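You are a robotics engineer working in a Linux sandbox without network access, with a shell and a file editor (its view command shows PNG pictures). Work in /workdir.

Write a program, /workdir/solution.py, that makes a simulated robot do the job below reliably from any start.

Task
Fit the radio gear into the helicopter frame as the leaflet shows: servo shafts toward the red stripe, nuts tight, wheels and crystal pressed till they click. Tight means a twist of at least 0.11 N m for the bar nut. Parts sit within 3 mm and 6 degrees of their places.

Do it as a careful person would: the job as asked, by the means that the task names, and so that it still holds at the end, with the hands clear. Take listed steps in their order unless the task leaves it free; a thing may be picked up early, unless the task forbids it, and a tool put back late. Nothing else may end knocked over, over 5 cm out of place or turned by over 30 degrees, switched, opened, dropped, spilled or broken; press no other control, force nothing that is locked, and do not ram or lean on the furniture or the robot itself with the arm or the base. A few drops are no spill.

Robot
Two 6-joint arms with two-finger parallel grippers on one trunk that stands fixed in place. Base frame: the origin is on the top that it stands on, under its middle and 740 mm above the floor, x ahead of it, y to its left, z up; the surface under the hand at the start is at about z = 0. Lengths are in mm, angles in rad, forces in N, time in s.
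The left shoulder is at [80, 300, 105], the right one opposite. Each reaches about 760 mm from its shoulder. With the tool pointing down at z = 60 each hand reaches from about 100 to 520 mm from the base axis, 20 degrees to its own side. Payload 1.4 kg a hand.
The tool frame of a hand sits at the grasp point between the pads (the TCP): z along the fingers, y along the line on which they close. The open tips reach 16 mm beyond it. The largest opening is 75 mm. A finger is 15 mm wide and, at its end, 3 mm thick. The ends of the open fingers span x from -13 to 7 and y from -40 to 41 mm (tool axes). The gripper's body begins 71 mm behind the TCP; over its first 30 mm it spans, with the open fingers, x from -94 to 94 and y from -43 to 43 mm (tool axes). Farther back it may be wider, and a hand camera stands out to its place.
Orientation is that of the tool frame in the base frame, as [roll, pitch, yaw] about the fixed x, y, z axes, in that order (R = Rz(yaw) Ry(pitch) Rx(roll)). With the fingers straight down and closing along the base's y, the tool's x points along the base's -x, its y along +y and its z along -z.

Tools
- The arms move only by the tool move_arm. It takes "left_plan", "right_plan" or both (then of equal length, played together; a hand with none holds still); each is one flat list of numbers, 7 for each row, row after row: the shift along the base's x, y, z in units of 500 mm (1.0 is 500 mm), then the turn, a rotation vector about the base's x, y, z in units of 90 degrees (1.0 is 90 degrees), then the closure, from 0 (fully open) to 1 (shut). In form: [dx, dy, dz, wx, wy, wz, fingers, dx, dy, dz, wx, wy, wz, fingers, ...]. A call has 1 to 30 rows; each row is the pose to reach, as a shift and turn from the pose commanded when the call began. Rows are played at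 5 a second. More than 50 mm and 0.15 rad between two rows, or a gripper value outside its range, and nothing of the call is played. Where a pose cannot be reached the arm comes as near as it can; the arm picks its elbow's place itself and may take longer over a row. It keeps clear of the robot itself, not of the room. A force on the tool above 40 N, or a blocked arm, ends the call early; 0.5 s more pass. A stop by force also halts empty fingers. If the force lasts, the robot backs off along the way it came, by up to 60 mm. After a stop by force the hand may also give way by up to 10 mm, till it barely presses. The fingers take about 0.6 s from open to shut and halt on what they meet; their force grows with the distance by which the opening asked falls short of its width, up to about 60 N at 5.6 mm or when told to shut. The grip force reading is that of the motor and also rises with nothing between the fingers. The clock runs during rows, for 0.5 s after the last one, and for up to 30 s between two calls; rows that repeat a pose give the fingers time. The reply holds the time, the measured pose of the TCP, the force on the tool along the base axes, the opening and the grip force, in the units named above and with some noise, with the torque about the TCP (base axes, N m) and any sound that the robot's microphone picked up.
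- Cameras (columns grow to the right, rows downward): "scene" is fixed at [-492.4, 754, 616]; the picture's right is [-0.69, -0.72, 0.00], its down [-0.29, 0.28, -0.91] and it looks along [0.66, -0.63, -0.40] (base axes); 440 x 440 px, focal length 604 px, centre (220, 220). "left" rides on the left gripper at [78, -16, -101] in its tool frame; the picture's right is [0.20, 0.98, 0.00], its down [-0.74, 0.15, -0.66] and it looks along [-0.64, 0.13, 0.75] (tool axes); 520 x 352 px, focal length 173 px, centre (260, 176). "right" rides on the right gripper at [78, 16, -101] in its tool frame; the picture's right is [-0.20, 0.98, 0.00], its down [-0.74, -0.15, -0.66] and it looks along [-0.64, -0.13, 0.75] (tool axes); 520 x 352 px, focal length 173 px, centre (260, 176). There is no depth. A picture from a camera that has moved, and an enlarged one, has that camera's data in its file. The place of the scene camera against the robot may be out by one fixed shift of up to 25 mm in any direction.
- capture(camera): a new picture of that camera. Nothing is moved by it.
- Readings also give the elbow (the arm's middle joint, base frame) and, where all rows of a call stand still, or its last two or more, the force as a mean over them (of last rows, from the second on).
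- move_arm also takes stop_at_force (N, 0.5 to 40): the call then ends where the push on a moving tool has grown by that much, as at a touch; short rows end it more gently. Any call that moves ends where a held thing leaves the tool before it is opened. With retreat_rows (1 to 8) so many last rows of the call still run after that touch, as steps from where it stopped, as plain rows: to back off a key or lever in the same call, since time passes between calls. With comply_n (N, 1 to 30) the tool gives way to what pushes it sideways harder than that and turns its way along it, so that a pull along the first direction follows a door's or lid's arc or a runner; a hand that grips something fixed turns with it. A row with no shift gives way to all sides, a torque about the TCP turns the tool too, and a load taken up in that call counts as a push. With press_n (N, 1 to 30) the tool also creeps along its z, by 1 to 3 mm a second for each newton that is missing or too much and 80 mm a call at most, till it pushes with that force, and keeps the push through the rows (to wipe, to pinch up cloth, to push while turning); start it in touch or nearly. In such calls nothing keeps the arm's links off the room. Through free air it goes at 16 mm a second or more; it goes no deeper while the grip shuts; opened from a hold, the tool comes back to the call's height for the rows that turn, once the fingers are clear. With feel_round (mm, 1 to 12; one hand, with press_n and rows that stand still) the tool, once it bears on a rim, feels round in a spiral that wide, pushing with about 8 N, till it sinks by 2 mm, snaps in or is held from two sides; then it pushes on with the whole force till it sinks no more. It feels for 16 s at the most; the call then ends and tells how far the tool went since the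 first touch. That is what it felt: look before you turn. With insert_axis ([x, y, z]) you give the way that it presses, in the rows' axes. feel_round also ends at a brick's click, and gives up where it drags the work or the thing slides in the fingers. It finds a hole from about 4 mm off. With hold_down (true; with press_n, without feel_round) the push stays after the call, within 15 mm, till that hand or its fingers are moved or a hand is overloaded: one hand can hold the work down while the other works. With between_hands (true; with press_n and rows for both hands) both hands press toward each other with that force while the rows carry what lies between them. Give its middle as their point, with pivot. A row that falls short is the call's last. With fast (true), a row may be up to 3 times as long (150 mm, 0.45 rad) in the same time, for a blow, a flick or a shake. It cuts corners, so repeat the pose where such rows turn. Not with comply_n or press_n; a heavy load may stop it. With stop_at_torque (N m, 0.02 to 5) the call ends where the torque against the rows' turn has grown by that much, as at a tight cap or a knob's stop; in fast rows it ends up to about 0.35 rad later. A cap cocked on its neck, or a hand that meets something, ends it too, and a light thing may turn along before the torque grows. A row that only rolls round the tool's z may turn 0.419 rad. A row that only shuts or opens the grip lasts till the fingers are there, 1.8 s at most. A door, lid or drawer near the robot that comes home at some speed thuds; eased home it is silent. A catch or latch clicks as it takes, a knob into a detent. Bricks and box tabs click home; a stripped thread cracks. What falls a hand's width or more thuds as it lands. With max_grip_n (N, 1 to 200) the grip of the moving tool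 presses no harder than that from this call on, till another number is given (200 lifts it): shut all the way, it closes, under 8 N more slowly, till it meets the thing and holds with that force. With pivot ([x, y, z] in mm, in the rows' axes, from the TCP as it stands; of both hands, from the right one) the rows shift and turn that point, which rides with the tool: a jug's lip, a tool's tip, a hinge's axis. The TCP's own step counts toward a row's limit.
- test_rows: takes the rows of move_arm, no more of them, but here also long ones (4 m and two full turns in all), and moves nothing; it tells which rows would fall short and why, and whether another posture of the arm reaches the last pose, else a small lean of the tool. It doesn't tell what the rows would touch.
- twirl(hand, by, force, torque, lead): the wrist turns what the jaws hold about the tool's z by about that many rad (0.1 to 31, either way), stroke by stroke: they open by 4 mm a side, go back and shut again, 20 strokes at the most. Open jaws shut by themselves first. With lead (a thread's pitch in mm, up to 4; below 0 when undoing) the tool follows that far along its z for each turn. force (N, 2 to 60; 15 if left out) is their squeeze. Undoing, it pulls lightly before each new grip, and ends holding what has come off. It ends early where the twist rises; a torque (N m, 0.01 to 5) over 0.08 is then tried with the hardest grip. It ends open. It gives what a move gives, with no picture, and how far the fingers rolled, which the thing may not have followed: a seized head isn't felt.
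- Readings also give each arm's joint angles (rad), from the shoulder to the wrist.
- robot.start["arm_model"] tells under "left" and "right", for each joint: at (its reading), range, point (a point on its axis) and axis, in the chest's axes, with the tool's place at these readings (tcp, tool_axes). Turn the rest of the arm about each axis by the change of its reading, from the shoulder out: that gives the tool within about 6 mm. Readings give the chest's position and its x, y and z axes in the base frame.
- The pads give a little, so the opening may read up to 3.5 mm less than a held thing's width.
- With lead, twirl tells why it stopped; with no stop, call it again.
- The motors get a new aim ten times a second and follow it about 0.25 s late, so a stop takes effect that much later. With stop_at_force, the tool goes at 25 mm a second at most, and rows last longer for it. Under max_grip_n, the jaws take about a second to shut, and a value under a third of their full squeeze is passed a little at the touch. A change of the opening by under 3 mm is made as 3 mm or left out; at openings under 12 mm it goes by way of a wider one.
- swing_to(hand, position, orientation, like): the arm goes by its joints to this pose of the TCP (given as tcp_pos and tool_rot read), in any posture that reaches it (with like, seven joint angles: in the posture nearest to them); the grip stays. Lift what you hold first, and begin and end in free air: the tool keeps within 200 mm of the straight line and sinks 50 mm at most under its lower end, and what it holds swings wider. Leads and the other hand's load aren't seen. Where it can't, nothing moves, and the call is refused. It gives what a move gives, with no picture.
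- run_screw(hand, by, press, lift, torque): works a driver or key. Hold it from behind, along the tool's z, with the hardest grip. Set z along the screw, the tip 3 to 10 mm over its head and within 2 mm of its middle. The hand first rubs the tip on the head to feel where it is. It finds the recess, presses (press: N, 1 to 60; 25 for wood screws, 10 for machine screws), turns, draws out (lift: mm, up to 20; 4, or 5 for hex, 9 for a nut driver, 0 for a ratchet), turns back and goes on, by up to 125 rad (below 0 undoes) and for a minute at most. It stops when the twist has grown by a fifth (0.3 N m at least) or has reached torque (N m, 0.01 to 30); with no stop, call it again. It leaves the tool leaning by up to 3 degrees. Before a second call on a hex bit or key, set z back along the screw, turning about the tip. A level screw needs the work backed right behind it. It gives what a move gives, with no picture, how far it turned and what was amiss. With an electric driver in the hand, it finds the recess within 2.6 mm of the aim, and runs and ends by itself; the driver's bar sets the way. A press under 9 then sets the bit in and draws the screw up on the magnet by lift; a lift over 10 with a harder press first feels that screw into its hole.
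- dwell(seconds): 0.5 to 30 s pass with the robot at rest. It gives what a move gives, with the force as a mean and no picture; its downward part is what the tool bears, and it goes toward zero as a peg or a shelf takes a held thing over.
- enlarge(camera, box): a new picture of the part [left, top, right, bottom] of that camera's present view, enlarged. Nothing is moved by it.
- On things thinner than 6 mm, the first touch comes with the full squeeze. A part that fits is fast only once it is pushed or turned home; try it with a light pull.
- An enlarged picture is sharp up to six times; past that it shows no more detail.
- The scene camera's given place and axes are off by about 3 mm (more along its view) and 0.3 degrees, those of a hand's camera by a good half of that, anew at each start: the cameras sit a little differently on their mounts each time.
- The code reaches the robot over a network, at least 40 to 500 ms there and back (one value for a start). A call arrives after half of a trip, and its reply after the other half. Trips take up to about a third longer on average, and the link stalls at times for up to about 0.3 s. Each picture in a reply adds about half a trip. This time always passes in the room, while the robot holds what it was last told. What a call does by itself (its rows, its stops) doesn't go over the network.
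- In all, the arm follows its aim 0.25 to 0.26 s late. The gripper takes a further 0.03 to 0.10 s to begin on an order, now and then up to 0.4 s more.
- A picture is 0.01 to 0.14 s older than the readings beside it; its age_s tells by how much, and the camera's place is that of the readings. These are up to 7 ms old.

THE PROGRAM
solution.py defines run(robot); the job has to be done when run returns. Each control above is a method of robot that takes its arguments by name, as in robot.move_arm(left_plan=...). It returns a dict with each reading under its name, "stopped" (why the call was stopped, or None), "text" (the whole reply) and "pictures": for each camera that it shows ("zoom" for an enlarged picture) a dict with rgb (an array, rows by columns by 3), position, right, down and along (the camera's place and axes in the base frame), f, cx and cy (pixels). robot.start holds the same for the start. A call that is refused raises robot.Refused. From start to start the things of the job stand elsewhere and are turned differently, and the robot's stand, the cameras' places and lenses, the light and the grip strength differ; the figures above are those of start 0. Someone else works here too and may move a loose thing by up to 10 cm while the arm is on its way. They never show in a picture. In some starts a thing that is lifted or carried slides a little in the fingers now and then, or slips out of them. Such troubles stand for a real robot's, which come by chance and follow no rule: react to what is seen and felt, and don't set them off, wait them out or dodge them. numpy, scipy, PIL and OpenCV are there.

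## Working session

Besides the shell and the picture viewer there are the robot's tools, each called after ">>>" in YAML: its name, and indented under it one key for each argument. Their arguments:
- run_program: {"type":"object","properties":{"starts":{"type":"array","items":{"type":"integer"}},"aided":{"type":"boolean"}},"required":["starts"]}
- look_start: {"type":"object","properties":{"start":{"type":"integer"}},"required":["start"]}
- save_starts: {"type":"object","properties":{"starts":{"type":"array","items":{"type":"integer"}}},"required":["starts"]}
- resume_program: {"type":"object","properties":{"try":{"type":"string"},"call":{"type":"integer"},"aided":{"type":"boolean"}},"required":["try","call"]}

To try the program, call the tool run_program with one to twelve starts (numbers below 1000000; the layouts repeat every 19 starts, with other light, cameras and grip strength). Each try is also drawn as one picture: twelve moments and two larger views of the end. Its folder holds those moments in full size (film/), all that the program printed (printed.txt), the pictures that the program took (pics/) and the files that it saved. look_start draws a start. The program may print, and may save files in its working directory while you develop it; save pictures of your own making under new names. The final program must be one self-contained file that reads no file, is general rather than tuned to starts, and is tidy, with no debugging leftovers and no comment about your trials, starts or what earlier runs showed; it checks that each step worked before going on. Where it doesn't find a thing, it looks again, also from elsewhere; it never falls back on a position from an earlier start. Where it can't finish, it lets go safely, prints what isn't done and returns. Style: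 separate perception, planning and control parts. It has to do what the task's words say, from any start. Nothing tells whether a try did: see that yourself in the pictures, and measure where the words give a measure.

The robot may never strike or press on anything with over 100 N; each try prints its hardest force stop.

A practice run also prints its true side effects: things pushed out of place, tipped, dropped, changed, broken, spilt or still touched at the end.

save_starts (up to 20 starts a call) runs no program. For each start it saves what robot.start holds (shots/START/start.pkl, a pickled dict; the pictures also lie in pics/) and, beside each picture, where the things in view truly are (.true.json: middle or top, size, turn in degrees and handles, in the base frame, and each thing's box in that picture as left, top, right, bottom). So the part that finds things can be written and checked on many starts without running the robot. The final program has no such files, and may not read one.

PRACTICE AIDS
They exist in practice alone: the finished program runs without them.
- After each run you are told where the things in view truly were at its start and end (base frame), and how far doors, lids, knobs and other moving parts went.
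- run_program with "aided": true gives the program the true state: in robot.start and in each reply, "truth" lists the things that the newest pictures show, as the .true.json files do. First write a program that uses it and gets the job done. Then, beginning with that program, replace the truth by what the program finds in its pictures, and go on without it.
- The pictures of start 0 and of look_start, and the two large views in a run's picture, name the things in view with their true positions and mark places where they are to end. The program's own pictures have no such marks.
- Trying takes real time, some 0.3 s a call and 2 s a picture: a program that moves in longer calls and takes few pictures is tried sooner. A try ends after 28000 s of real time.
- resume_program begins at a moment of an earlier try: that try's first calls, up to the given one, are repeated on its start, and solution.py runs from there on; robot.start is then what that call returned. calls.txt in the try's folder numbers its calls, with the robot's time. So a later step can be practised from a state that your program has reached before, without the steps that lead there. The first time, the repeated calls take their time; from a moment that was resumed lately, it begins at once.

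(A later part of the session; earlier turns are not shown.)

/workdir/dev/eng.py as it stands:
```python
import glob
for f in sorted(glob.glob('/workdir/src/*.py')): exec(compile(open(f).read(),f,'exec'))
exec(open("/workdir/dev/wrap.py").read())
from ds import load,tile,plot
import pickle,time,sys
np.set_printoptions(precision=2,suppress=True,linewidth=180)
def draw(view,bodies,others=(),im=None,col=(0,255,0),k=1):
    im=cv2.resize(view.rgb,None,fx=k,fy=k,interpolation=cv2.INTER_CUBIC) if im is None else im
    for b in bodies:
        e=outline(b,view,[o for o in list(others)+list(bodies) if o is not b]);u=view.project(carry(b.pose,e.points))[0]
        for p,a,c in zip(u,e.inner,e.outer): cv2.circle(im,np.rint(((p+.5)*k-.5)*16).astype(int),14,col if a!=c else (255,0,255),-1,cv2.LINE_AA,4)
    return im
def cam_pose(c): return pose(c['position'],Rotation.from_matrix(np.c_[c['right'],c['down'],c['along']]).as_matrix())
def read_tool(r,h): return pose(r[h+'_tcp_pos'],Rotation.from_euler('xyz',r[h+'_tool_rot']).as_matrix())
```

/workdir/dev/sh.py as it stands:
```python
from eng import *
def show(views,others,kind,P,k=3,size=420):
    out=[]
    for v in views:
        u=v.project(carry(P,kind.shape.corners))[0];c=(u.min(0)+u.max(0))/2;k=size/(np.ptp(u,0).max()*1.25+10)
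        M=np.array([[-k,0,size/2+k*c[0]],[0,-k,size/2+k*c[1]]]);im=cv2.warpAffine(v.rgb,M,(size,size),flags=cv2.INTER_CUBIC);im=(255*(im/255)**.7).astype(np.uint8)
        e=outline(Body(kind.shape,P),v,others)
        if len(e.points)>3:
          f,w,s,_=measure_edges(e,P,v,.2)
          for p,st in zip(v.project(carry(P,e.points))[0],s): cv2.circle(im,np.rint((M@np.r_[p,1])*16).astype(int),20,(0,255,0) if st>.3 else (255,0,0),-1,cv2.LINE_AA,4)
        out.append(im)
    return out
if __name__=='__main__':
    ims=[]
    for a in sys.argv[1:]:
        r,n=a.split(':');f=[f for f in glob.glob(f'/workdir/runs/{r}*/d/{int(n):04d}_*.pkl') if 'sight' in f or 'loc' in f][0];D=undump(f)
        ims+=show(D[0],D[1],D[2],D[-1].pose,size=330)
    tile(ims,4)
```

```bash
cd /workdir; ./lg2 033:235 | grep -E "bar" | grep -v "track\|grip" | sed -n 1,22p | cut -c1-170; echo; ./lg2 033:245 | grep -E "bar" | grep -v "track\|grip" | sed -n 1,12p| cut -c1-170; echo; ./lg 033:241 1225 1275 | cut -c1-200; cat dev/w12.py
```

```text
53 locate bar 1 (-89.3 -3.8 20.0 y-3.1 t0.0) sup 0.99 agr 0.97 sh 0.64 m 1.14 True
54 locate bar 1 (-230.1 190.9 14.5 y-9.3 t27.3) sup 0.94 agr 0.96 sh 1.00 m 1.56 True
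341 plan bar ('left', True, (1.93), [0.0, 0.0, 8.0], 16, '(-89 3 29 h-93 l35)', '(28 -54 72 h-90 l35)', '(27.5 -60.0 54.5 y0.0 t0.0)')
341 plan bar ('left', False, (14.93), [0.0, 0.0, 8.0], 16, '(-235 187 23 h-99 l-22)', '(-177 37 30 h-120 l-20)', '(-175.0 40.0 12.0 y-30.0 t0.0)')
344 locate bar 1 (-89.3 -5.9 20.1 y-3.5 t0.0) sup 0.87 agr 0.97 sh 1.00 m 1.20 True
391 INSTALLED bar ['(27.4 -59.3 54.8 y-0.0 t0.9)']
391 plan bar ('left', False, (14.09), [0.0, 0.0, 8.0], 16, '(-235 187 23 h-99 l-22)', '(-177 37 30 h-120 l-20)', '(-175.0 40.0 12.0 y-30.0 t0.0)')
394 locate bar 1 (-231.3 189.2 14.9 y-8.9 t27.1) sup 0.96 agr 0.97 sh 1.00 m 1.71 True
398 locate bar 2 (-231.2 189.7 15.9 y-8.9 t26.8) sup 0.94 agr 0.97 sh 1.00 m 1.65 True
400 plan bar ('left', False, (13.53), [0.0, 0.0, 11.0], 16, '(-238 187 28 h-99 l-17)', '(-175 37 34 h-90 l-15)', '(-175.0 40.0 12.0 y0.0 t0.0)')
401 plan bar ('left', False, (15.37), [0.0, 0.0, 8.0], 16, '(-235 199 26 h81 l-18)', '(-180 32 30 h-120 l-25)', '(-175.0 40.0 12.0 y-30.0 t0.0)')
402 plan bar ('left', False, (15.73), [0.0, 0.0, 8.0], 16, '(-236 190 26 h-99 l-4)', '(-175 40 31 h-90 l-0)', '(-175.0 40.0 12.0 y0.0 t0.0)')
403 plan bar ('left', True, (17.61), [0.0, 0.0, 11.0], 16, '(-237 192 28 h-99 l9)', '(-28 -57 76 h-90 l15)', '(-27.5 -60.0 54.5 y0.0 t0.0)')
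404 plan bar None
442 plan bar None
444 locate bar 1 (-231.4 190.0 15.9 y-8.9 t27.1) sup 0.97 agr 0.98 sh 1.00 m 1.84 True
448 locate bar 2 (-231.1 189.3 16.1 y-8.8 t27.3) sup 0.94 agr 0.97 sh 1.00 m 1.57 True
450 plan bar None
487 plan bar None
490 locate bar 1 (-231.4 189.0 15.2 y-9.1 t27.9) sup 0.95 agr 0.98 sh 1.00 m 1.50 True
494 locate bar 2 (-231.8 189.0 15.6 y-9.0 t27.4) sup 0.95 agr 0.98 sh 1.00 m 1.56 True
496 plan bar None

47 locate bar 1 (-125.1 -5.5 20.0 y0.2 t0.0) sup 0.68 agr 0.96 sh 0.60 m 0.97 True
76 locate bar 1 (-229.4 78.3 15.7 y160.8 t18.5) sup 0.93 agr 0.96 sh 1.00 m 1.54 True
353 plan bar ('left', True, (0.68), [0.0, 0.0, 11.0], 16, '(-125 -3 34 h-90 l15)', '(28 -57 76 h-90 l15)', '(27.5 -60.0 54.5 y0.0 t0.0)')
353 plan bar ('left', True, (14.74), [0.0, 0.0, 11.0], 16, '(-235 76 31 h-109 l-30)', '(28 -58 79 h90 l-25)', '(27.5 -60.0 54.5 y180.0 t0.0)')
357 locate bar 1 (-124.8 -5.8 19.9 y0.0 t0.0) sup 0.82 agr 0.98 sh 1.00 m 1.34 True
390 INSTALLED bar ['(28.1 -59.6 54.6 y-0.1 t0.1)']
390 plan bar ('left', True, (14.89), [0.0, 0.0, 11.0], 16, '(-235 76 31 h-109 l-30)', '(-28 -58 79 h90 l-25)', '(-27.5 -60.0 54.5 y180.0 t0.0)')
393 locate bar 1 (-230.4 76.3 16.1 y161.4 t18.2) sup 0.97 agr 0.96 sh 0.91 m 1.68 True
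397 locate bar 2 (-230.1 76.5 16.6 y161.5 t18.0) sup 0.93 agr 0.96 sh 0.95 m 1.48 True
399 plan bar ('left', True, (13.51), [0.0, 0.0, 11.0], 16, '(-235 72 29 h-109 l-29)', '(-28 -55 75 h90 l-25)', '(-27.5 -60.0 54.5 y180.0 t0.0)')
400 plan bar None
440 plan bar None

1227 gauge [-0.53 -0.54 0.23 -0.04 -0.14 0.01] 0.61 109
1228 gauge [ 0.32 -0.68 -0.01 -0.04 0.14 -0.05] 0.88 153
1228 track battery 2 (0.3 122.1 26.9 y0.1 t0.1) 0.95 292 moved 1.31
1228 INSTALLED battery ['(0.3 122.1 26.9 y0.1 t0.1)']
1228 * review
1228 plan crystal ('left', False, (5.49), [0.0, 0.0, 17.0], 12, '(-113 158 29 h149 l-33)', '(-151 206 33 h-30 l55)', '(-140.0 200.0 12.0 y-30.0 t0.0)')
1232 locate crystal 1 (-104.7 153.9 15.4 y147.7 t87.7) sup 0.55 agr 0.92 sh 1.00 m 1.05 True
1234 glide l [ 10 98 47 -120 5 43] err [ 15.9 -17.7 -3.8 28.8 26.3 2. ] [-1.4 -0.3 7.9]
1236 glide l [-15 16 5 -28 -26 -2] err [ 2.6 -10.6 -6.5 22.7 31.4 3.8] [ 1.6 -2.8 7.6]
1238 glide l [ -1 10 8 -25 -33 -6] err [ 1.4 -14.2 -3.9 23.1 31.6 0. ] [ 1.4 -3.5 7.9]
1238 SETBACK the hand did not get there ['supply', 'deliver', 'pick', 'reach']
1238 blocked (-112 156 37 h148 l-34) F [-5.4 -1.9 6.8] M [-0.08 0.14 -0.06] w 34.5 0.8 lag [ 3. 28. -13. -37. -42. 8.]
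1240 * recover
1244 plan crystal ('left', False, (5.83), [1.0, 0.0, 16.5], 12, '(-116 161 28 h-32 l48)', '(-146 210 37 h120 l-35)', '(-140.4 200.7 12.2 y120.0 t4.7)')
1247 locate crystal 1 (-104.3 148.9 15.7 y-30.7 t87.7) sup 0.95 agr 0.93 sh 1.00 m 1.18 True
1247 SETBACK the part is not where it was ['install', 'supply', 'deliver', 'pick']
1247 * recover
1251 plan crystal None
1251 * study
1253 locate crystal 1 (-105.3 149.9 15.7 y-31.1 t87.7) sup 0.74 agr 0.87 sh 1.00 m 1.38 True
1257 locate crystal 2 (-105.6 149.7 15.8 y-30.8 t87.7) sup 0.72 agr 0.83 sh 1.00 m 1.22 True
1259 plan crystal None
1259 * seek
1265 locate crystal 1 (-164.4 -355.0 10.5 y-75.8 t0.0) sup 0.20 agr 0.82 sh 1.00 m -0.05 False
1266 locate crystal 1 (-93.8 -364.0 4.9 y-24.7 t88.8) sup 0.39 agr 0.81 sh 1.00 m 0.11 False
1267 locate crystal 1 (-199.0 -410.6 10.5 y-39.7 t0.0) sup 0.21 agr 0.84 sh 1.00 m 0.02 False
1268 locate crystal 1 (-199.4 -390.6 10.5 y-70.7 t0.0) sup 0.24 agr 0.83 sh 1.00 m 0.06 False
1270 locate crystal 1 (-132.7 -351.1 10.5 y-38.4 t0.0) sup 0.06 agr 0.84 sh 1.00 m -0.26 False
1271 locate crystal 1 (-111.0 -356.2 3.4 y-47.5 t87.7) sup 0.25 agr 0.84 sh 1.00 m -0.02 False
1272 locate crystal 1 (-130.5 -382.6 10.5 y-43.5 t0.0) sup 0.16 agr 0.84 sh 1.00 m -0.06 False
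1275 locate crystal 1 (-295.3 209.5 3.4 y117.1 t87.7) sup 0.01 agr 0.54 sh 0.35 m -0.11 False
from eng import *
print({k:len(grasps_of(v)) for k,v in KINDS.items()})
for n,at in ((199,(-56,-321)),(207,(-53,-315)),(211,(-138,-318)),(202,(106,-259)),(208,(56,-319)),(203,(-156,-252)),(206,(-251,-269))):
    S=undump(sorted(glob.glob('../runs/032_start%d/d/*state.pkl'%n))[-1]);L=[]
    for f in sorted(glob.glob('../runs/032_start%d/d/*loc_%s.pkl'%(n,'wheel' if n==206 else 'servo'))):
        v,b,kind,near,r=undump(f)
        if norm(near[:2]-at)<30 and r: L.append(r);K=kind
    r=max(L,key=lambda r:r.support);S.scene.parts=[p for p in S.scene.parts if p.seat or p.kind is not K];p=Part(K.shape,r.pose,K);S.scene.parts.append(p)
    for _ in range(4):
        t=time.time();r=S.plan(p,S.open_seats()[0],[])
        print(n,pp(p.pose),r and (r.hand[0],r.final,round(float(r.cost),1),r.grasp.width,r.grasp.contact.tolist(),tp(r.start@r.grasp.tool),tp(r.end@r.grasp.tool),pp(r.end)[-6:]),'%.0fs'%(time.time()-t))
        if not r or r.final: break
        up=max(K.rests,key=lambda u:((r.end@K.twins)[:,2,:3]@u).max());E=max(r.end@K.twins,key=lambda T:T[2,:3]@up)
        p.pose=S.scene.relief(p).settle(K.shape,pose(E[:3,3],swing(E[:3,:3]@up,Z)@E[:3,:3]))
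```

```bash
cd /workdir; ./lg 033:231 218 230 | cut -c1-200; python3 -c "
import cv2,numpy as np
f=lambda s,n:cv2.resize(cv2.imread('runs/033_start%d/d/%04d.png'%(s,n)),None,fx=1.4,fy=1.4)
cv2.imwrite('pics/a.png',np.vstack([np.hstack([f(241,1239),f(241,1240)]),np.hstack([f(231,229),f(231,230)])]))"
```

```text
218 gauge [-0.37 -0.11 -0.46 0.01 0.06 -0.03] 0.87 298
218 track servo 2 (-0.2 -41.2 26.3 y-0.1 t1.0) 0.82 201 moved 0.85
218 INSTALLED servo ['(-0.2 -41.2 26.3 y-0.1 t1.0)']
218 plan servo ('right', False, (5.11), [0.0, 0.0, 30.5], 20, '(26 -215 53 h3 l15)', '(-104 -242 53 h120 l15)', '(-105.0 -240.0 12.0 y-60.0 t0.0)')
222 locate servo 1 (27.3 -213.8 33.8 y-176.8 t0.0) sup 0.82 agr 0.84 sh 1.00 m 1.13 True
224 glide r [ 5 11 116 -125 2 -2] err [-1.6 1.2 4.6 -1.6 -1.1 3.5] [-0.7 -0.7 -1.7]
226 glide r [ 1 -1 -7 3 3 -1] err [ 0.4 -2.6 -3.5 -0.5 1.1 1.8] [1.1 0.5 2. ]
228 glide r [ 1 0 6 -2 -1 -2] err [-1.4 -9.2 -1.6 -1.1 -1. -0.4] [ 1.2 -0. 4.2]
228 SETBACK the hand did not get there ['supply', 'deliver', 'pick', 'reach']
228 blocked (26 -214 57 h3 l16) F [-1.7 -0.7 0.2] M [ 0. -0.03 0.04] w 41.8 0.0 lag [ 10. 28. -16. 16. 14. 10.]
230 * recover
```

View /workdir/pics/a.png

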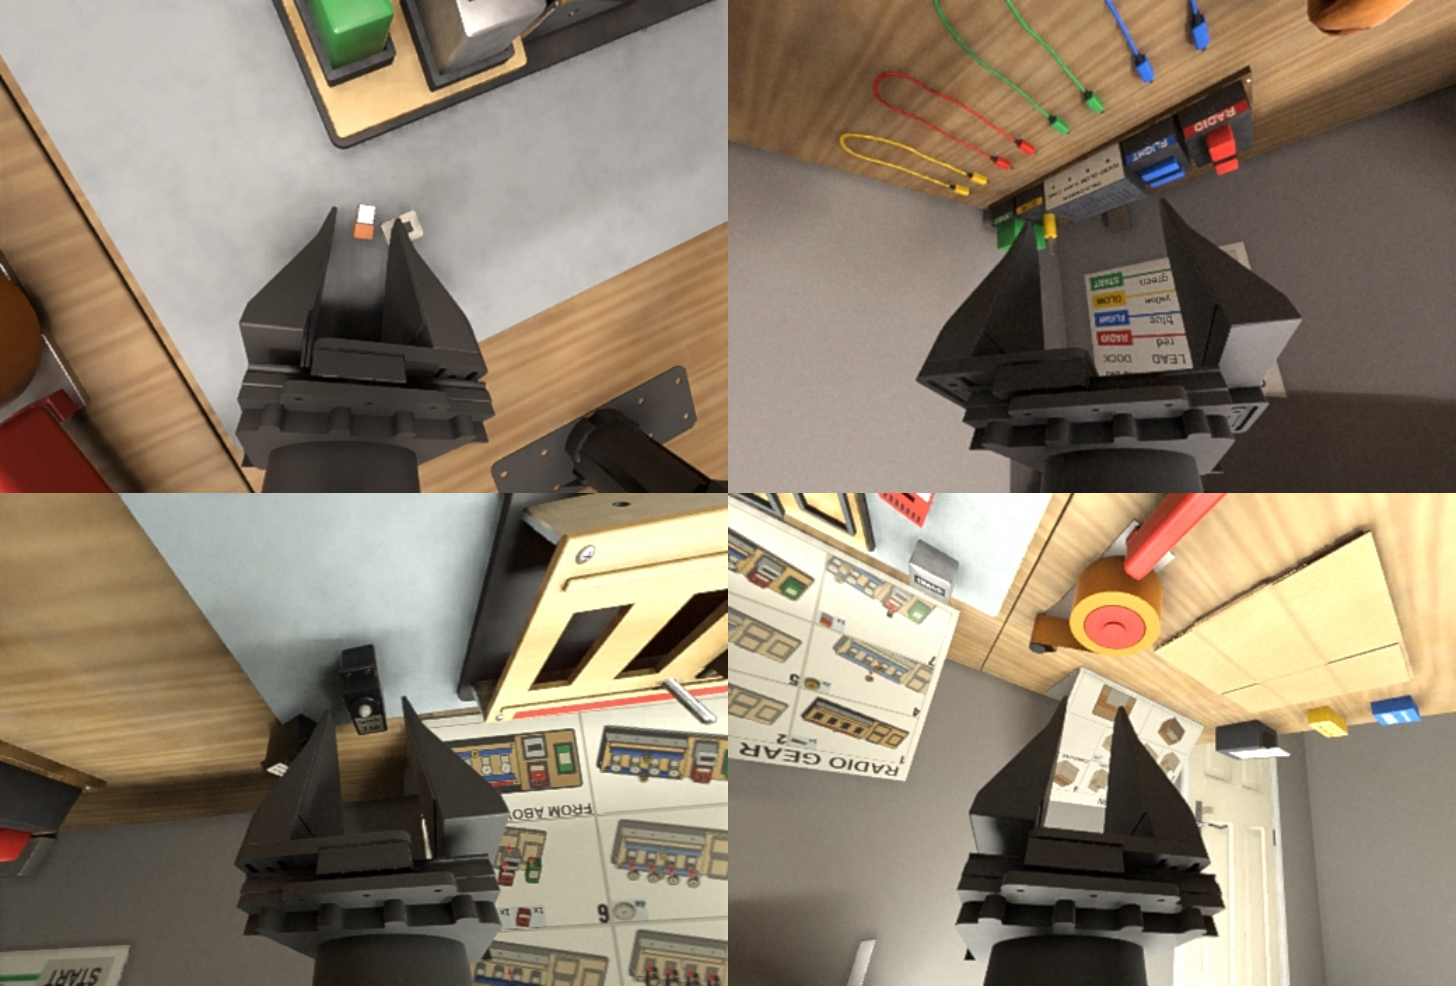

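```bash
cd /workdir; for a in "241 1028 1048" "241 1086 1107" "244 1160 1180" "245 238 302" "240 296 335" "234 1078 1095" "229 1100 1150"; do set -- $a; echo == $1; ./lg2 033:$1 $2 $3 | grep -E "plan|locate|SETB" | cut -c1-150 | sed "s/\['install.*//"; done
```

```text
== 241
1030 plan gyro ('left', True, (0.51), [0.0, 14.0, 17.0], (40.0), '(29 190 40 h4 l10)', '(-29 80 54 h-90 l10)', '(-29.0 64.0 26.1 y0.0 t0.0)')
1034 locate gyro 1 (43.7 188.8 29.8 y-85.8 t0.1) sup 0.76 agr 0.66 sh 1.00 m 0.98 True
1034 SETBACK the part is not where it was 
1038 plan gyro ('left', True, (0.42), [14.0, 0.0, 17.0], (40.0), '(45 175 41 h-86 l-0)', '(-15 64 54 h-0 l-0)', '(-29.0 64.0 26.1 y0.0 t0.0)')
1041 locate gyro 1 (43.9 188.8 30.2 y94.4 t0.1) sup 0.59 agr 0.71 sh 1.00 m 0.73 True
1041 SETBACK the part is not where it was 
1045 plan gyro ('left', True, (0.55), [-14.0, 0.0, 17.0], (40.0), '(45 173 41 h94 l10)', '(-45 64 54 h-0 l10)', '(-29.0 64.0 26.1 y0.0 t0.0)')
== 241
1087 plan battery ('left', True, (0.29), [-22.0, 0.0, 14.5], (29.0), '(-206 253 38 h-22 l0)', '(-22 122 52 h-0 l-0)', '(0.0 122.0 26.1 y0.0 t0.0)')
1091 locate battery 1 (-184.8 244.0 27.5 y158.2 t0.1) sup 0.98 agr 0.94 sh 1.00 m 1.65 True
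1091 SETBACK the part is not where it was 
1095 plan battery ('left', True, (0.3), [-22.0, 0.0, 14.5], (29.0), '(-164 236 38 h158 l0)', '(-22 122 52 h-0 l-0)', '(0.0 122.0 26.1 y0.0 t0.0)')
1099 locate battery 1 (-185.6 244.1 28.2 y-21.9 t0.1) sup 0.92 agr 0.92 sh 1.00 m 1.55 True
1099 SETBACK the part is not where it was 
1103 plan battery ('left', True, (0.37), [22.0, 0.0, 14.5], (29.0), '(-166 236 39 h-22 l5)', '(21 122 52 h-0 l5)', '(0.0 122.0 26.1 y0.0 t0.0)')
1107 locate battery 1 (-185.2 243.6 28.6 y-21.8 t0.1) sup 0.95 agr 0.93 sh 1.00 m 1.57 True
== 244
1161 plan gyro ('left', True, (0.41), [0.0, 14.0, 17.0], (40.0), '(40 204 40 h-58 l-0)', '(-29 78 54 h-90 l-0)', '(-29.0 64.0 26.1 y0.0 t0.0)')
1165 locate gyro 1 (47.2 188.9 29.7 y-148.8 t0.0) sup 0.75 agr 0.73 sh 1.00 m 1.11 True
1165 SETBACK the part is not where it was 
1169 plan gyro ('left', True, (0.42), [0.0, -14.0, 17.0], (40.0), '(39 202 41 h121 l-5)', '(-29 49 54 h-90 l-5)', '(-29.0 64.0 26.1 y0.0 t0.0)')
1172 locate gyro 1 (46.9 189.8 29.8 y31.6 t0.0) sup 0.73 agr 0.71 sh 1.00 m 0.98 True
1172 SETBACK the part is not where it was 
1176 plan gyro ('left', True, (0.42), [-14.0, 0.0, 17.0], (40.0), '(34 182 41 h32 l5)', '(-44 64 54 h-0 l5)', '(-29.0 64.0 26.1 y0.0 t0.0)')
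1179 locate gyro 1 (47.3 188.8 30.0 y31.2 t0.1) sup 0.80 agr 0.72 sh 1.00 m 1.20 True
== 245
240 locate servo 2 (-54.7 -315.8 9.5 y21.8 t90.0) sup 0.77 agr 0.74 sh 1.00 m 0.75 True
242 plan servo ('right', False, (8.37), [0.0, 4.0, 27.2], 54.3, '(-54 -318 24 h-68 l15)', '(-174 -78 37 h60 l15)', '(-186.0 -99.1 22.0 y150.0 t90.0)')
246 locate servo 1 (-52.8 -316.0 9.6 y-158.3 t90.0) sup 0.95 agr 0.87 sh 0.95 m 0.94 True
246 SETBACK the part is not where it was 
250 plan servo ('right', False, (8.94), [0.0, 4.0, 27.2], 54.3, '(-51 -322 17 h112 l5)', '(-178 -85 29 h60 l5)', '(-164.0 -60.9 22.0 y150.0 t90.0)')
254 locate servo 1 (-53.4 -314.5 9.4 y22.0 t90.0) sup 0.68 agr 0.80 sh 1.00 m 0.75 True
254 SETBACK the part is not where it was 
258 plan servo ('right', False, (8.75), [0.0, 4.0, 27.2], 54.3, '(-53 -314 23 h-68 l30)', '(-175 -80 36 h60 l30)', '(-186.0 -99.1 22.0 y150.0 t90.0)')
262 locate servo 1 (-53.8 -315.9 9.5 y-158.3 t90.0) sup 0.91 agr 0.89 sh 0.88 m 0.75 True
262 SETBACK the part is not where it was 
266 plan servo ('left', False, (9.29), [0.0, -4.0, 27.2], 54.3, '(-54 -316 23 h-68 l30)', '(-175 -80 36 h-120 l30)', '(-164.0 -60.9 22.0 y150.0 t90.0)
270 locate servo 1 (-52.1 -316.8 9.5 y-158.4 t90.0) sup 0.96 agr 0.86 sh 0.92 m 1.02 True
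289 locate servo 1 (-174.7 -77.9 22.0 y150.6 t90.0) sup 0.94 agr 0.88 sh 1.00 m 1.20 True
289 plan servo ('right', False, (5.1), [0.0, -4.0, 27.2], 54.3, '(-181 -90 33 h61 l50)', '(-184 -80 50 h180 l-32)', '(-178.2 -80.0 13.5 y-90.0 t8.4)')
293 locate servo 1 (-174.7 -74.6 22.4 y-29.4 t90.0) sup 0.90 agr 0.78 sh 1.00 m 1.21 True
293 SETBACK the part is not where it was 
297 plan servo ('left', False, (4.81), [0.0, 4.0, 27.2], 54.3, '(-180 -84 36 h-119 l-30)', '(-169 -70 48 h-120 l52)', '(-173.4 -77.2 13.5 y-30.0 t8.4)
301 locate servo 1 (-174.7 -76.5 22.5 y-29.6 t90.0) sup 0.82 agr 0.67 sh 1.00 m 0.87 True
== 240
297 locate servo 2 (105.6 -260.1 8.9 y107.3 t90.0) sup 0.79 agr 0.84 sh 1.00 m 1.12 True
299 plan servo ('right', False, (8.81), [0.0, 4.0, 27.2], 54.3, '(106 -260 23 h17 l25)', '(-105 -160 36 h-60 l25)', '(-116.0 -140.9 22.0 y30.0 t90.0)'
302 locate servo 1 (105.8 -259.1 8.3 y-72.5 t90.0) sup 0.91 agr 0.91 sh 0.88 m 1.12 True
302 SETBACK the part is not where it was 
306 plan servo ('right', False, (9.23), [0.0, -4.0, 27.2], 54.3, '(104 -260 21 h17 l40)', '(-104 -162 34 h120 l40)', '(-94.0 -179.1 22.0 y30.0 t90.0)'
309 locate servo 1 (106.4 -259.8 8.2 y-72.9 t90.0) sup 0.92 agr 0.90 sh 0.77 m 0.94 True
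324 locate servo 1 (-105.6 -160.7 22.0 y30.0 t90.0) sup 0.83 agr 0.80 sh 1.00 m 1.03 True
324 plan servo ('right', False, (4.95), [0.0, -4.0, 27.2], 54.3, '(-111 -151 36 h120 l-30)', '(-105 -172 48 h90 l52)', '(-105.0 -163.2 13.5 y0.0 t8.4)
327 locate servo 1 (-106.7 -160.4 21.8 y-150.1 t90.0) sup 0.76 agr 0.86 sh 1.00 m 0.96 True
327 SETBACK the part is not where it was 
331 plan servo ('left', False, (5.37), [0.0, 4.0, 27.2], 54.3, '(-114 -149 33 h-60 l50)', '(-184 -200 50 h180 l-32)', '(-178.2 -200.0 13.5 y90.0 t8.4)
335 locate servo 1 (-103.1 -164.6 22.1 y-149.9 t90.0) sup 0.96 agr 0.84 sh 1.00 m 1.31 True
== 234
1078 locate wheel 1 (-116.3 -293.5 3.6 y46.5 t40.4) sup 0.92 agr 0.82 sh 1.00 m 1.48 True
1082 locate wheel 2 (-116.3 -295.9 5.9 y97.7 t36.7) sup 0.86 agr 0.84 sh 1.00 m 1.26 True
1084 plan wheel ('right', True, (4.27), [0.0, 0.0, 7.5], 23, '(-116 -301 21 h85 l-3)', '(5 -117 86 h150 l-40)', '(9.1 -120.0 65.5 y150.0 t0.0)')
1087 locate wheel 1 (-116.3 -293.8 4.5 y82.4 t37.9) sup 0.86 agr 0.76 sh 1.00 m 1.22 True
1087 SETBACK the part is not where it was 
1091 plan wheel ('right', False, (10.39), [0.0, 0.0, 7.5], 23, '(-115 -296 20 h-94 l17)', '(-140 -260 35 h60 l22)', '(-141.2 -262.1 14.8 y60.0 t32.8)'
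1094 locate wheel 1 (-116.2 -297.4 6.0 y-97.4 t35.3) sup 0.84 agr 0.85 sh 0.90 m 1.13 True
== 229
1102 plan wheel ('right', False, (7.89), [0.0, 0.0, 6.0], 23, '(-399 -184 17 h79 l50)', '(-171 -166 29 h120 l50)', '(-175.0 -160.0 12.0 y120.0 t0.0)')
1107 locate wheel 1 (-396.9 -171.5 9.8 y76.5 t89.4) sup 0.16 agr 0.41 sh 1.00 m -0.49 False
1107 SETBACK the part is gone 
1114 locate wheel 1 (-397.3 -171.5 4.5 y-44.8 t0.0) sup 0.77 agr 0.69 sh 1.00 m 1.50 True
1115 plan wheel ('right', True, (8.68), [0.0, 0.0, 7.5], 23, '(-397 -171 21 h-120 l-15)', '(10 -120 87 h150 l-15)', '(9.1 -120.0 65.5 y150.0 t0.0)')
1117 locate wheel 1 (-397.2 -171.7 4.5 y-44.8 t0.0) sup 0.79 agr 0.77 sh 1.00 m 1.78 True
1121 locate wheel 2 (-398.6 -173.5 4.8 y-44.8 t0.0) sup 0.82 agr 0.79 sh 1.00 m 1.90 True
1123 plan wheel ('right', False, (8.59), [0.0, 0.0, 6.0], 23, '(-401 -181 18 h75 l50)', '(-171 -166 29 h120 l50)', '(-175.0 -160.0 12.0 y120.0 t0.0)')
1127 locate wheel 1 (-396.8 -169.3 5.3 y75.2 t0.0) sup 0.63 agr 0.49 sh 1.00 m 0.57 False
1136 SETBACK the part is not properly held ['deliver', 'pick', 'g', 'check_grip']
1146 locate wheel 1 (-110.3 -200.8 16.5 y-15.0 t0.0) sup 0.66 agr 0.84 sh 1.00 m 1.31 True
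1149 plan wheel ('right', True, (0.09), [0.0, 0.0, 6.0], 23, '(-111 -200 29 h150 l-5)', '(8 -120 82 h150 l-5)', '(9.1 -120.0 65.5 y150.0 t0.0)')
```

```bash
cd /workdir; ./lg2 033:233 1230 1480 | grep -E "crystal|SETB|aligned" | cut -c1-170 | sed "s/\['install.*//; s/\([0-9]\.[0-9]\)[0-9]\{5,\}/\1/g" | grep -v "track crystal 1" | head -70
```

```text
1230 plan crystal ('left', False, (8.37), [0.0, 0.0, 17.0], 12, '(-84 104 29 h27 l-3)', '(-143 38 29 h-150 l-3)', '(-130.9 45.2 15.0 y-150.0 t87.7)')
1233 locate crystal 1 (-86.9 101.5 15.5 y25.2 t87.8) sup 0.76 agr 0.81 sh 1.00 m 1.34 True
1243 grip crystal w 11.5 [-0. -0.1 -0.7 -0.5 -5.7 0.3]
1246 grip crystal w 11.5 [-5. 0.5 7. -0.9 -5.3 0. ]
1246 plan crystal ('left', False, (7.56), [-9.2, -0.2, 11.5], 11.5, '(-144 36 67 h-149 l-14)', '(-143 38 35 h-149 l-14)', '(-1
1249 grip crystal w 11.5 [-0.1 1. 0.1 -0.2 0.1 -0. ]
1255 locate crystal 1 (-140.1 43.5 15.4 y-151.4 t87.7) sup 0.65 agr 0.92 sh 1.00 m 1.21 True
1255 plan crystal ('left', False, (4.87), [0.0, 0.0, 17.0], 12, '(-149 39 29 h-151 l-33)', '(-151 34 33 h30 l55)', '(-140.0 40.0 12.0 y30.0 t0.0)')
1258 locate crystal 1 (-141.1 42.5 15.4 y-152.0 t87.7) sup 0.52 agr 0.87 sh 1.00 m 0.93 True
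1268 grip crystal w 11.2 [ 0.4 0.7 2.3 -1.3 -14. 1.3]
1268 plan crystal ('left', False, (3.59), [-5.0, -0.4, 17.9], 11.2, '(-154 35 60 h-150 l-47)', '(-152 40 38 h-0 l41)', '(-140.
1271 grip crystal w 10.9 [ 1.4 -0.4 -0.6 -0.1 -1.1 -0.7]
1277 locate crystal 1 (-131.6 40.1 15.5 y178.9 t87.7) sup 0.68 agr 0.79 sh 1.00 m 0.80 True
1277 plan crystal ('left', False, (8.09), [0.0, 0.0, 17.0], 12, '(-120 40 29 h-1 l-3)', '(-150 34 28 h-150 l-3)', '(-130.9 45.2 15.0 y-150.0 t87.7)')
1280 locate crystal 1 (-131.7 41.6 15.6 y-1.2 t87.7) sup 0.79 agr 0.64 sh 1.00 m 1.27 True
1286 grip crystal w 10.9 [ 0.8 -0.4 -2. 0.1 -3.9 0.5]
1289 grip crystal w 10.9 [-2.2 0.4 2.9 0.3 4.2 -0.2]
1295 locate crystal 1 (-141.4 41.0 15.4 y-150.3 t87.7) sup 0.68 agr 0.89 sh 1.00 m 1.26 True
1295 plan crystal ('left', False, (4.96), [1.0, 0.0, 16.5], 12, '(-153 34 28 h30 l53)', '(-150 34 37 h-150 l-35)', '(-140.0 40.0 12.0 y-150.0 t0.0)')
1299 locate crystal 1 (-141.6 40.4 15.5 y29.8 t87.7) sup 0.91 agr 0.90 sh 1.00 m 0.97 True
1307 grip crystal w 10.9 [ 0.7 -0.4 -2.5 -0.1 -1.8 -0.1]
1310 grip crystal w 10.9 [-2. 0.2 1.9 0.3 -6.2 -0.2]
1316 locate crystal 1 (-139.1 42.0 22.5 y-150.5 t0.0) sup 0.85 agr 0.83 sh 1.00 m 0.89 True
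1316 plan crystal ('left', True, (0.62), [0.0, 0.0, 17.0], 12, '(-142 40 39 h29 l20)', '(24 64 71 h-0 l20)', '(28.2 64.1 43.5 y-0.1 t0.0)')
1320 locate crystal 1 (-138.1 43.4 22.6 y30.2 t0.0) sup 0.71 agr 0.77 sh 1.00 m 1.13 True
1327 grip crystal w 11.5 [-0.1 -0.1 -1.9 -0.3 -3.8 -0.3]
1330 grip crystal w 11.2 [ 0.1 -0.1 -0.2 -0.1 0.1 -0.5]
1334 track crystal 2 (29.9 67.4 63.1 y0.5 t1.0) 0.73 205 moved 2.65
1338 track crystal 2 (28.7 64.6 50.9 y-0.1 t1.1) 0.66 205 moved 0.24
1343 track crystal 2 (29.4 63.7 52.1 y-0.2 t1.5) 0.68 205 moved 0.13
1348 track crystal 2 (29.0 63.6 51.7 y-0.0 t1.1) 0.65 207 moved 0.19
1353 track crystal 2 (28.7 63.8 51.6 y-0.1 t1.2) 0.68 206 moved 0.1
1353 aligned 3.54
1356 track crystal 2 (28.2 64.2 47.4 y-0.0 t0.6) 0.66 173 moved 0.23
1360 track crystal 2 (28.9 63.8 51.4 y-0.0 t1.1) 0.66 201 moved 0.19
1360 aligned 3.32
1363 track crystal 2 (28.2 64.1 47.5 y-0.0 t0.7) 0.66 169 moved 0.24
1367 track crystal 2 (29.1 63.7 53.8 y-0.0 t1.2) 0.68 202 moved 0.11
1372 track crystal 2 (28.5 63.6 53.4 y-0.0 t1.2) 0.67 203 moved 0.1
1372 aligned 5.33
1375 track crystal 2 (28.0 64.0 47.3 y-0.0 t0.8) 0.66 182 moved 0.35
1378 track crystal 2 (28.2 64.0 47.2 y-0.0 t0.9) 0.66 182 moved 0.2
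1382 track crystal 2 (28.7 63.6 52.6 y0.0 t1.1) 0.68 206 moved 0.54
1382 aligned 4.46
1385 track crystal 2 (28.3 64.1 47.3 y0.0 t0.9) 0.65 187 moved 0.43
1388 track crystal 2 (28.3 64.0 47.4 y0.1 t1.1) 0.65 166 moved 0.28
1392 track crystal 2 (29.0 63.4 53.3 y0.0 t1.4) 0.67 203 moved 0.51
1397 track crystal 2 (29.6 64.0 53.6 y0.1 t1.3) 0.64 201 moved 0.33
1397 aligned 5.49
1400 track crystal 2 (28.8 64.4 47.4 y0.1 t1.3) 0.69 165 moved 0.3
1404 track crystal 2 (29.6 64.1 52.6 y0.2 t1.4) 0.66 207 moved 0.51
1409 track crystal 2 (29.0 64.1 52.1 y0.1 t1.4) 0.65 202 moved 0.15
1409 aligned 4.01
1412 track crystal 2 (28.7 64.6 47.3 y0.3 t1.1) 0.67 174 moved 0.69
1415 track crystal 2 (28.5 64.5 47.4 y0.2 t1.7) 0.68 176 moved 0.35
1417 SETBACK the part does not go in 
1429 locate crystal 1 (-138.7 -38.7 22.5 y-1.0 t0.0) sup 0.74 agr 0.80 sh 1.00 m 1.26 True
1429 plan crystal ('left', True, (0.62), [0.0, 0.0, 17.0], 12, '(-142 -39 39 h-1 l20)', '(24 64 71 h-0 l20)', '(28.2 64.1 43.5 y-0.1 t0.0)')
1432 locate crystal 1 (-139.7 -39.2 22.6 y-1.2 t0.0) sup 0.74 agr 0.77 sh 1.00 m 1.23 True
1438 grip crystal w 11.2 [ 0.8 -0.1 -2.6 -0.1 -3.9 -0.1]
1441 grip crystal w 11.2 [-0.1 -0. 0. -0.5 0.2 -0.3]
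1445 track crystal 2 (31.5 64.4 63.0 y0.5 t1.4) 0.73 209 moved 0.75
1449 track crystal 2 (29.2 65.0 51.7 y0.2 t1.3) 0.78 194 moved 0.4
1454 track crystal 2 (29.7 64.0 52.4 y0.1 t1.2) 0.76 210 moved 0.36
1459 track crystal 2 (28.8 63.7 52.1 y-0.1 t1.5) 0.76 205 moved 0.22
1459 aligned 3.96
1462 track crystal 2 (28.4 63.9 44.7 y-0.0 t0.6) 0.81 161 moved 0.58
1469 track crystal 2 (28.5 63.7 44.1 y-1.2 t1.5) 0.88 224 moved 1.8
1469 INSTALLED crystal ['(28.5 63.7 44.1 y-1.2 t1.5)']
```

```bash
cd /workdir/dev; python3 sh.py 033_start233:1353 033_start233:1356 033_start233:1412 033_start233:1459 033_start233:1462 033_start233:1243 033_start233:1246
```

```text
(no output)
```

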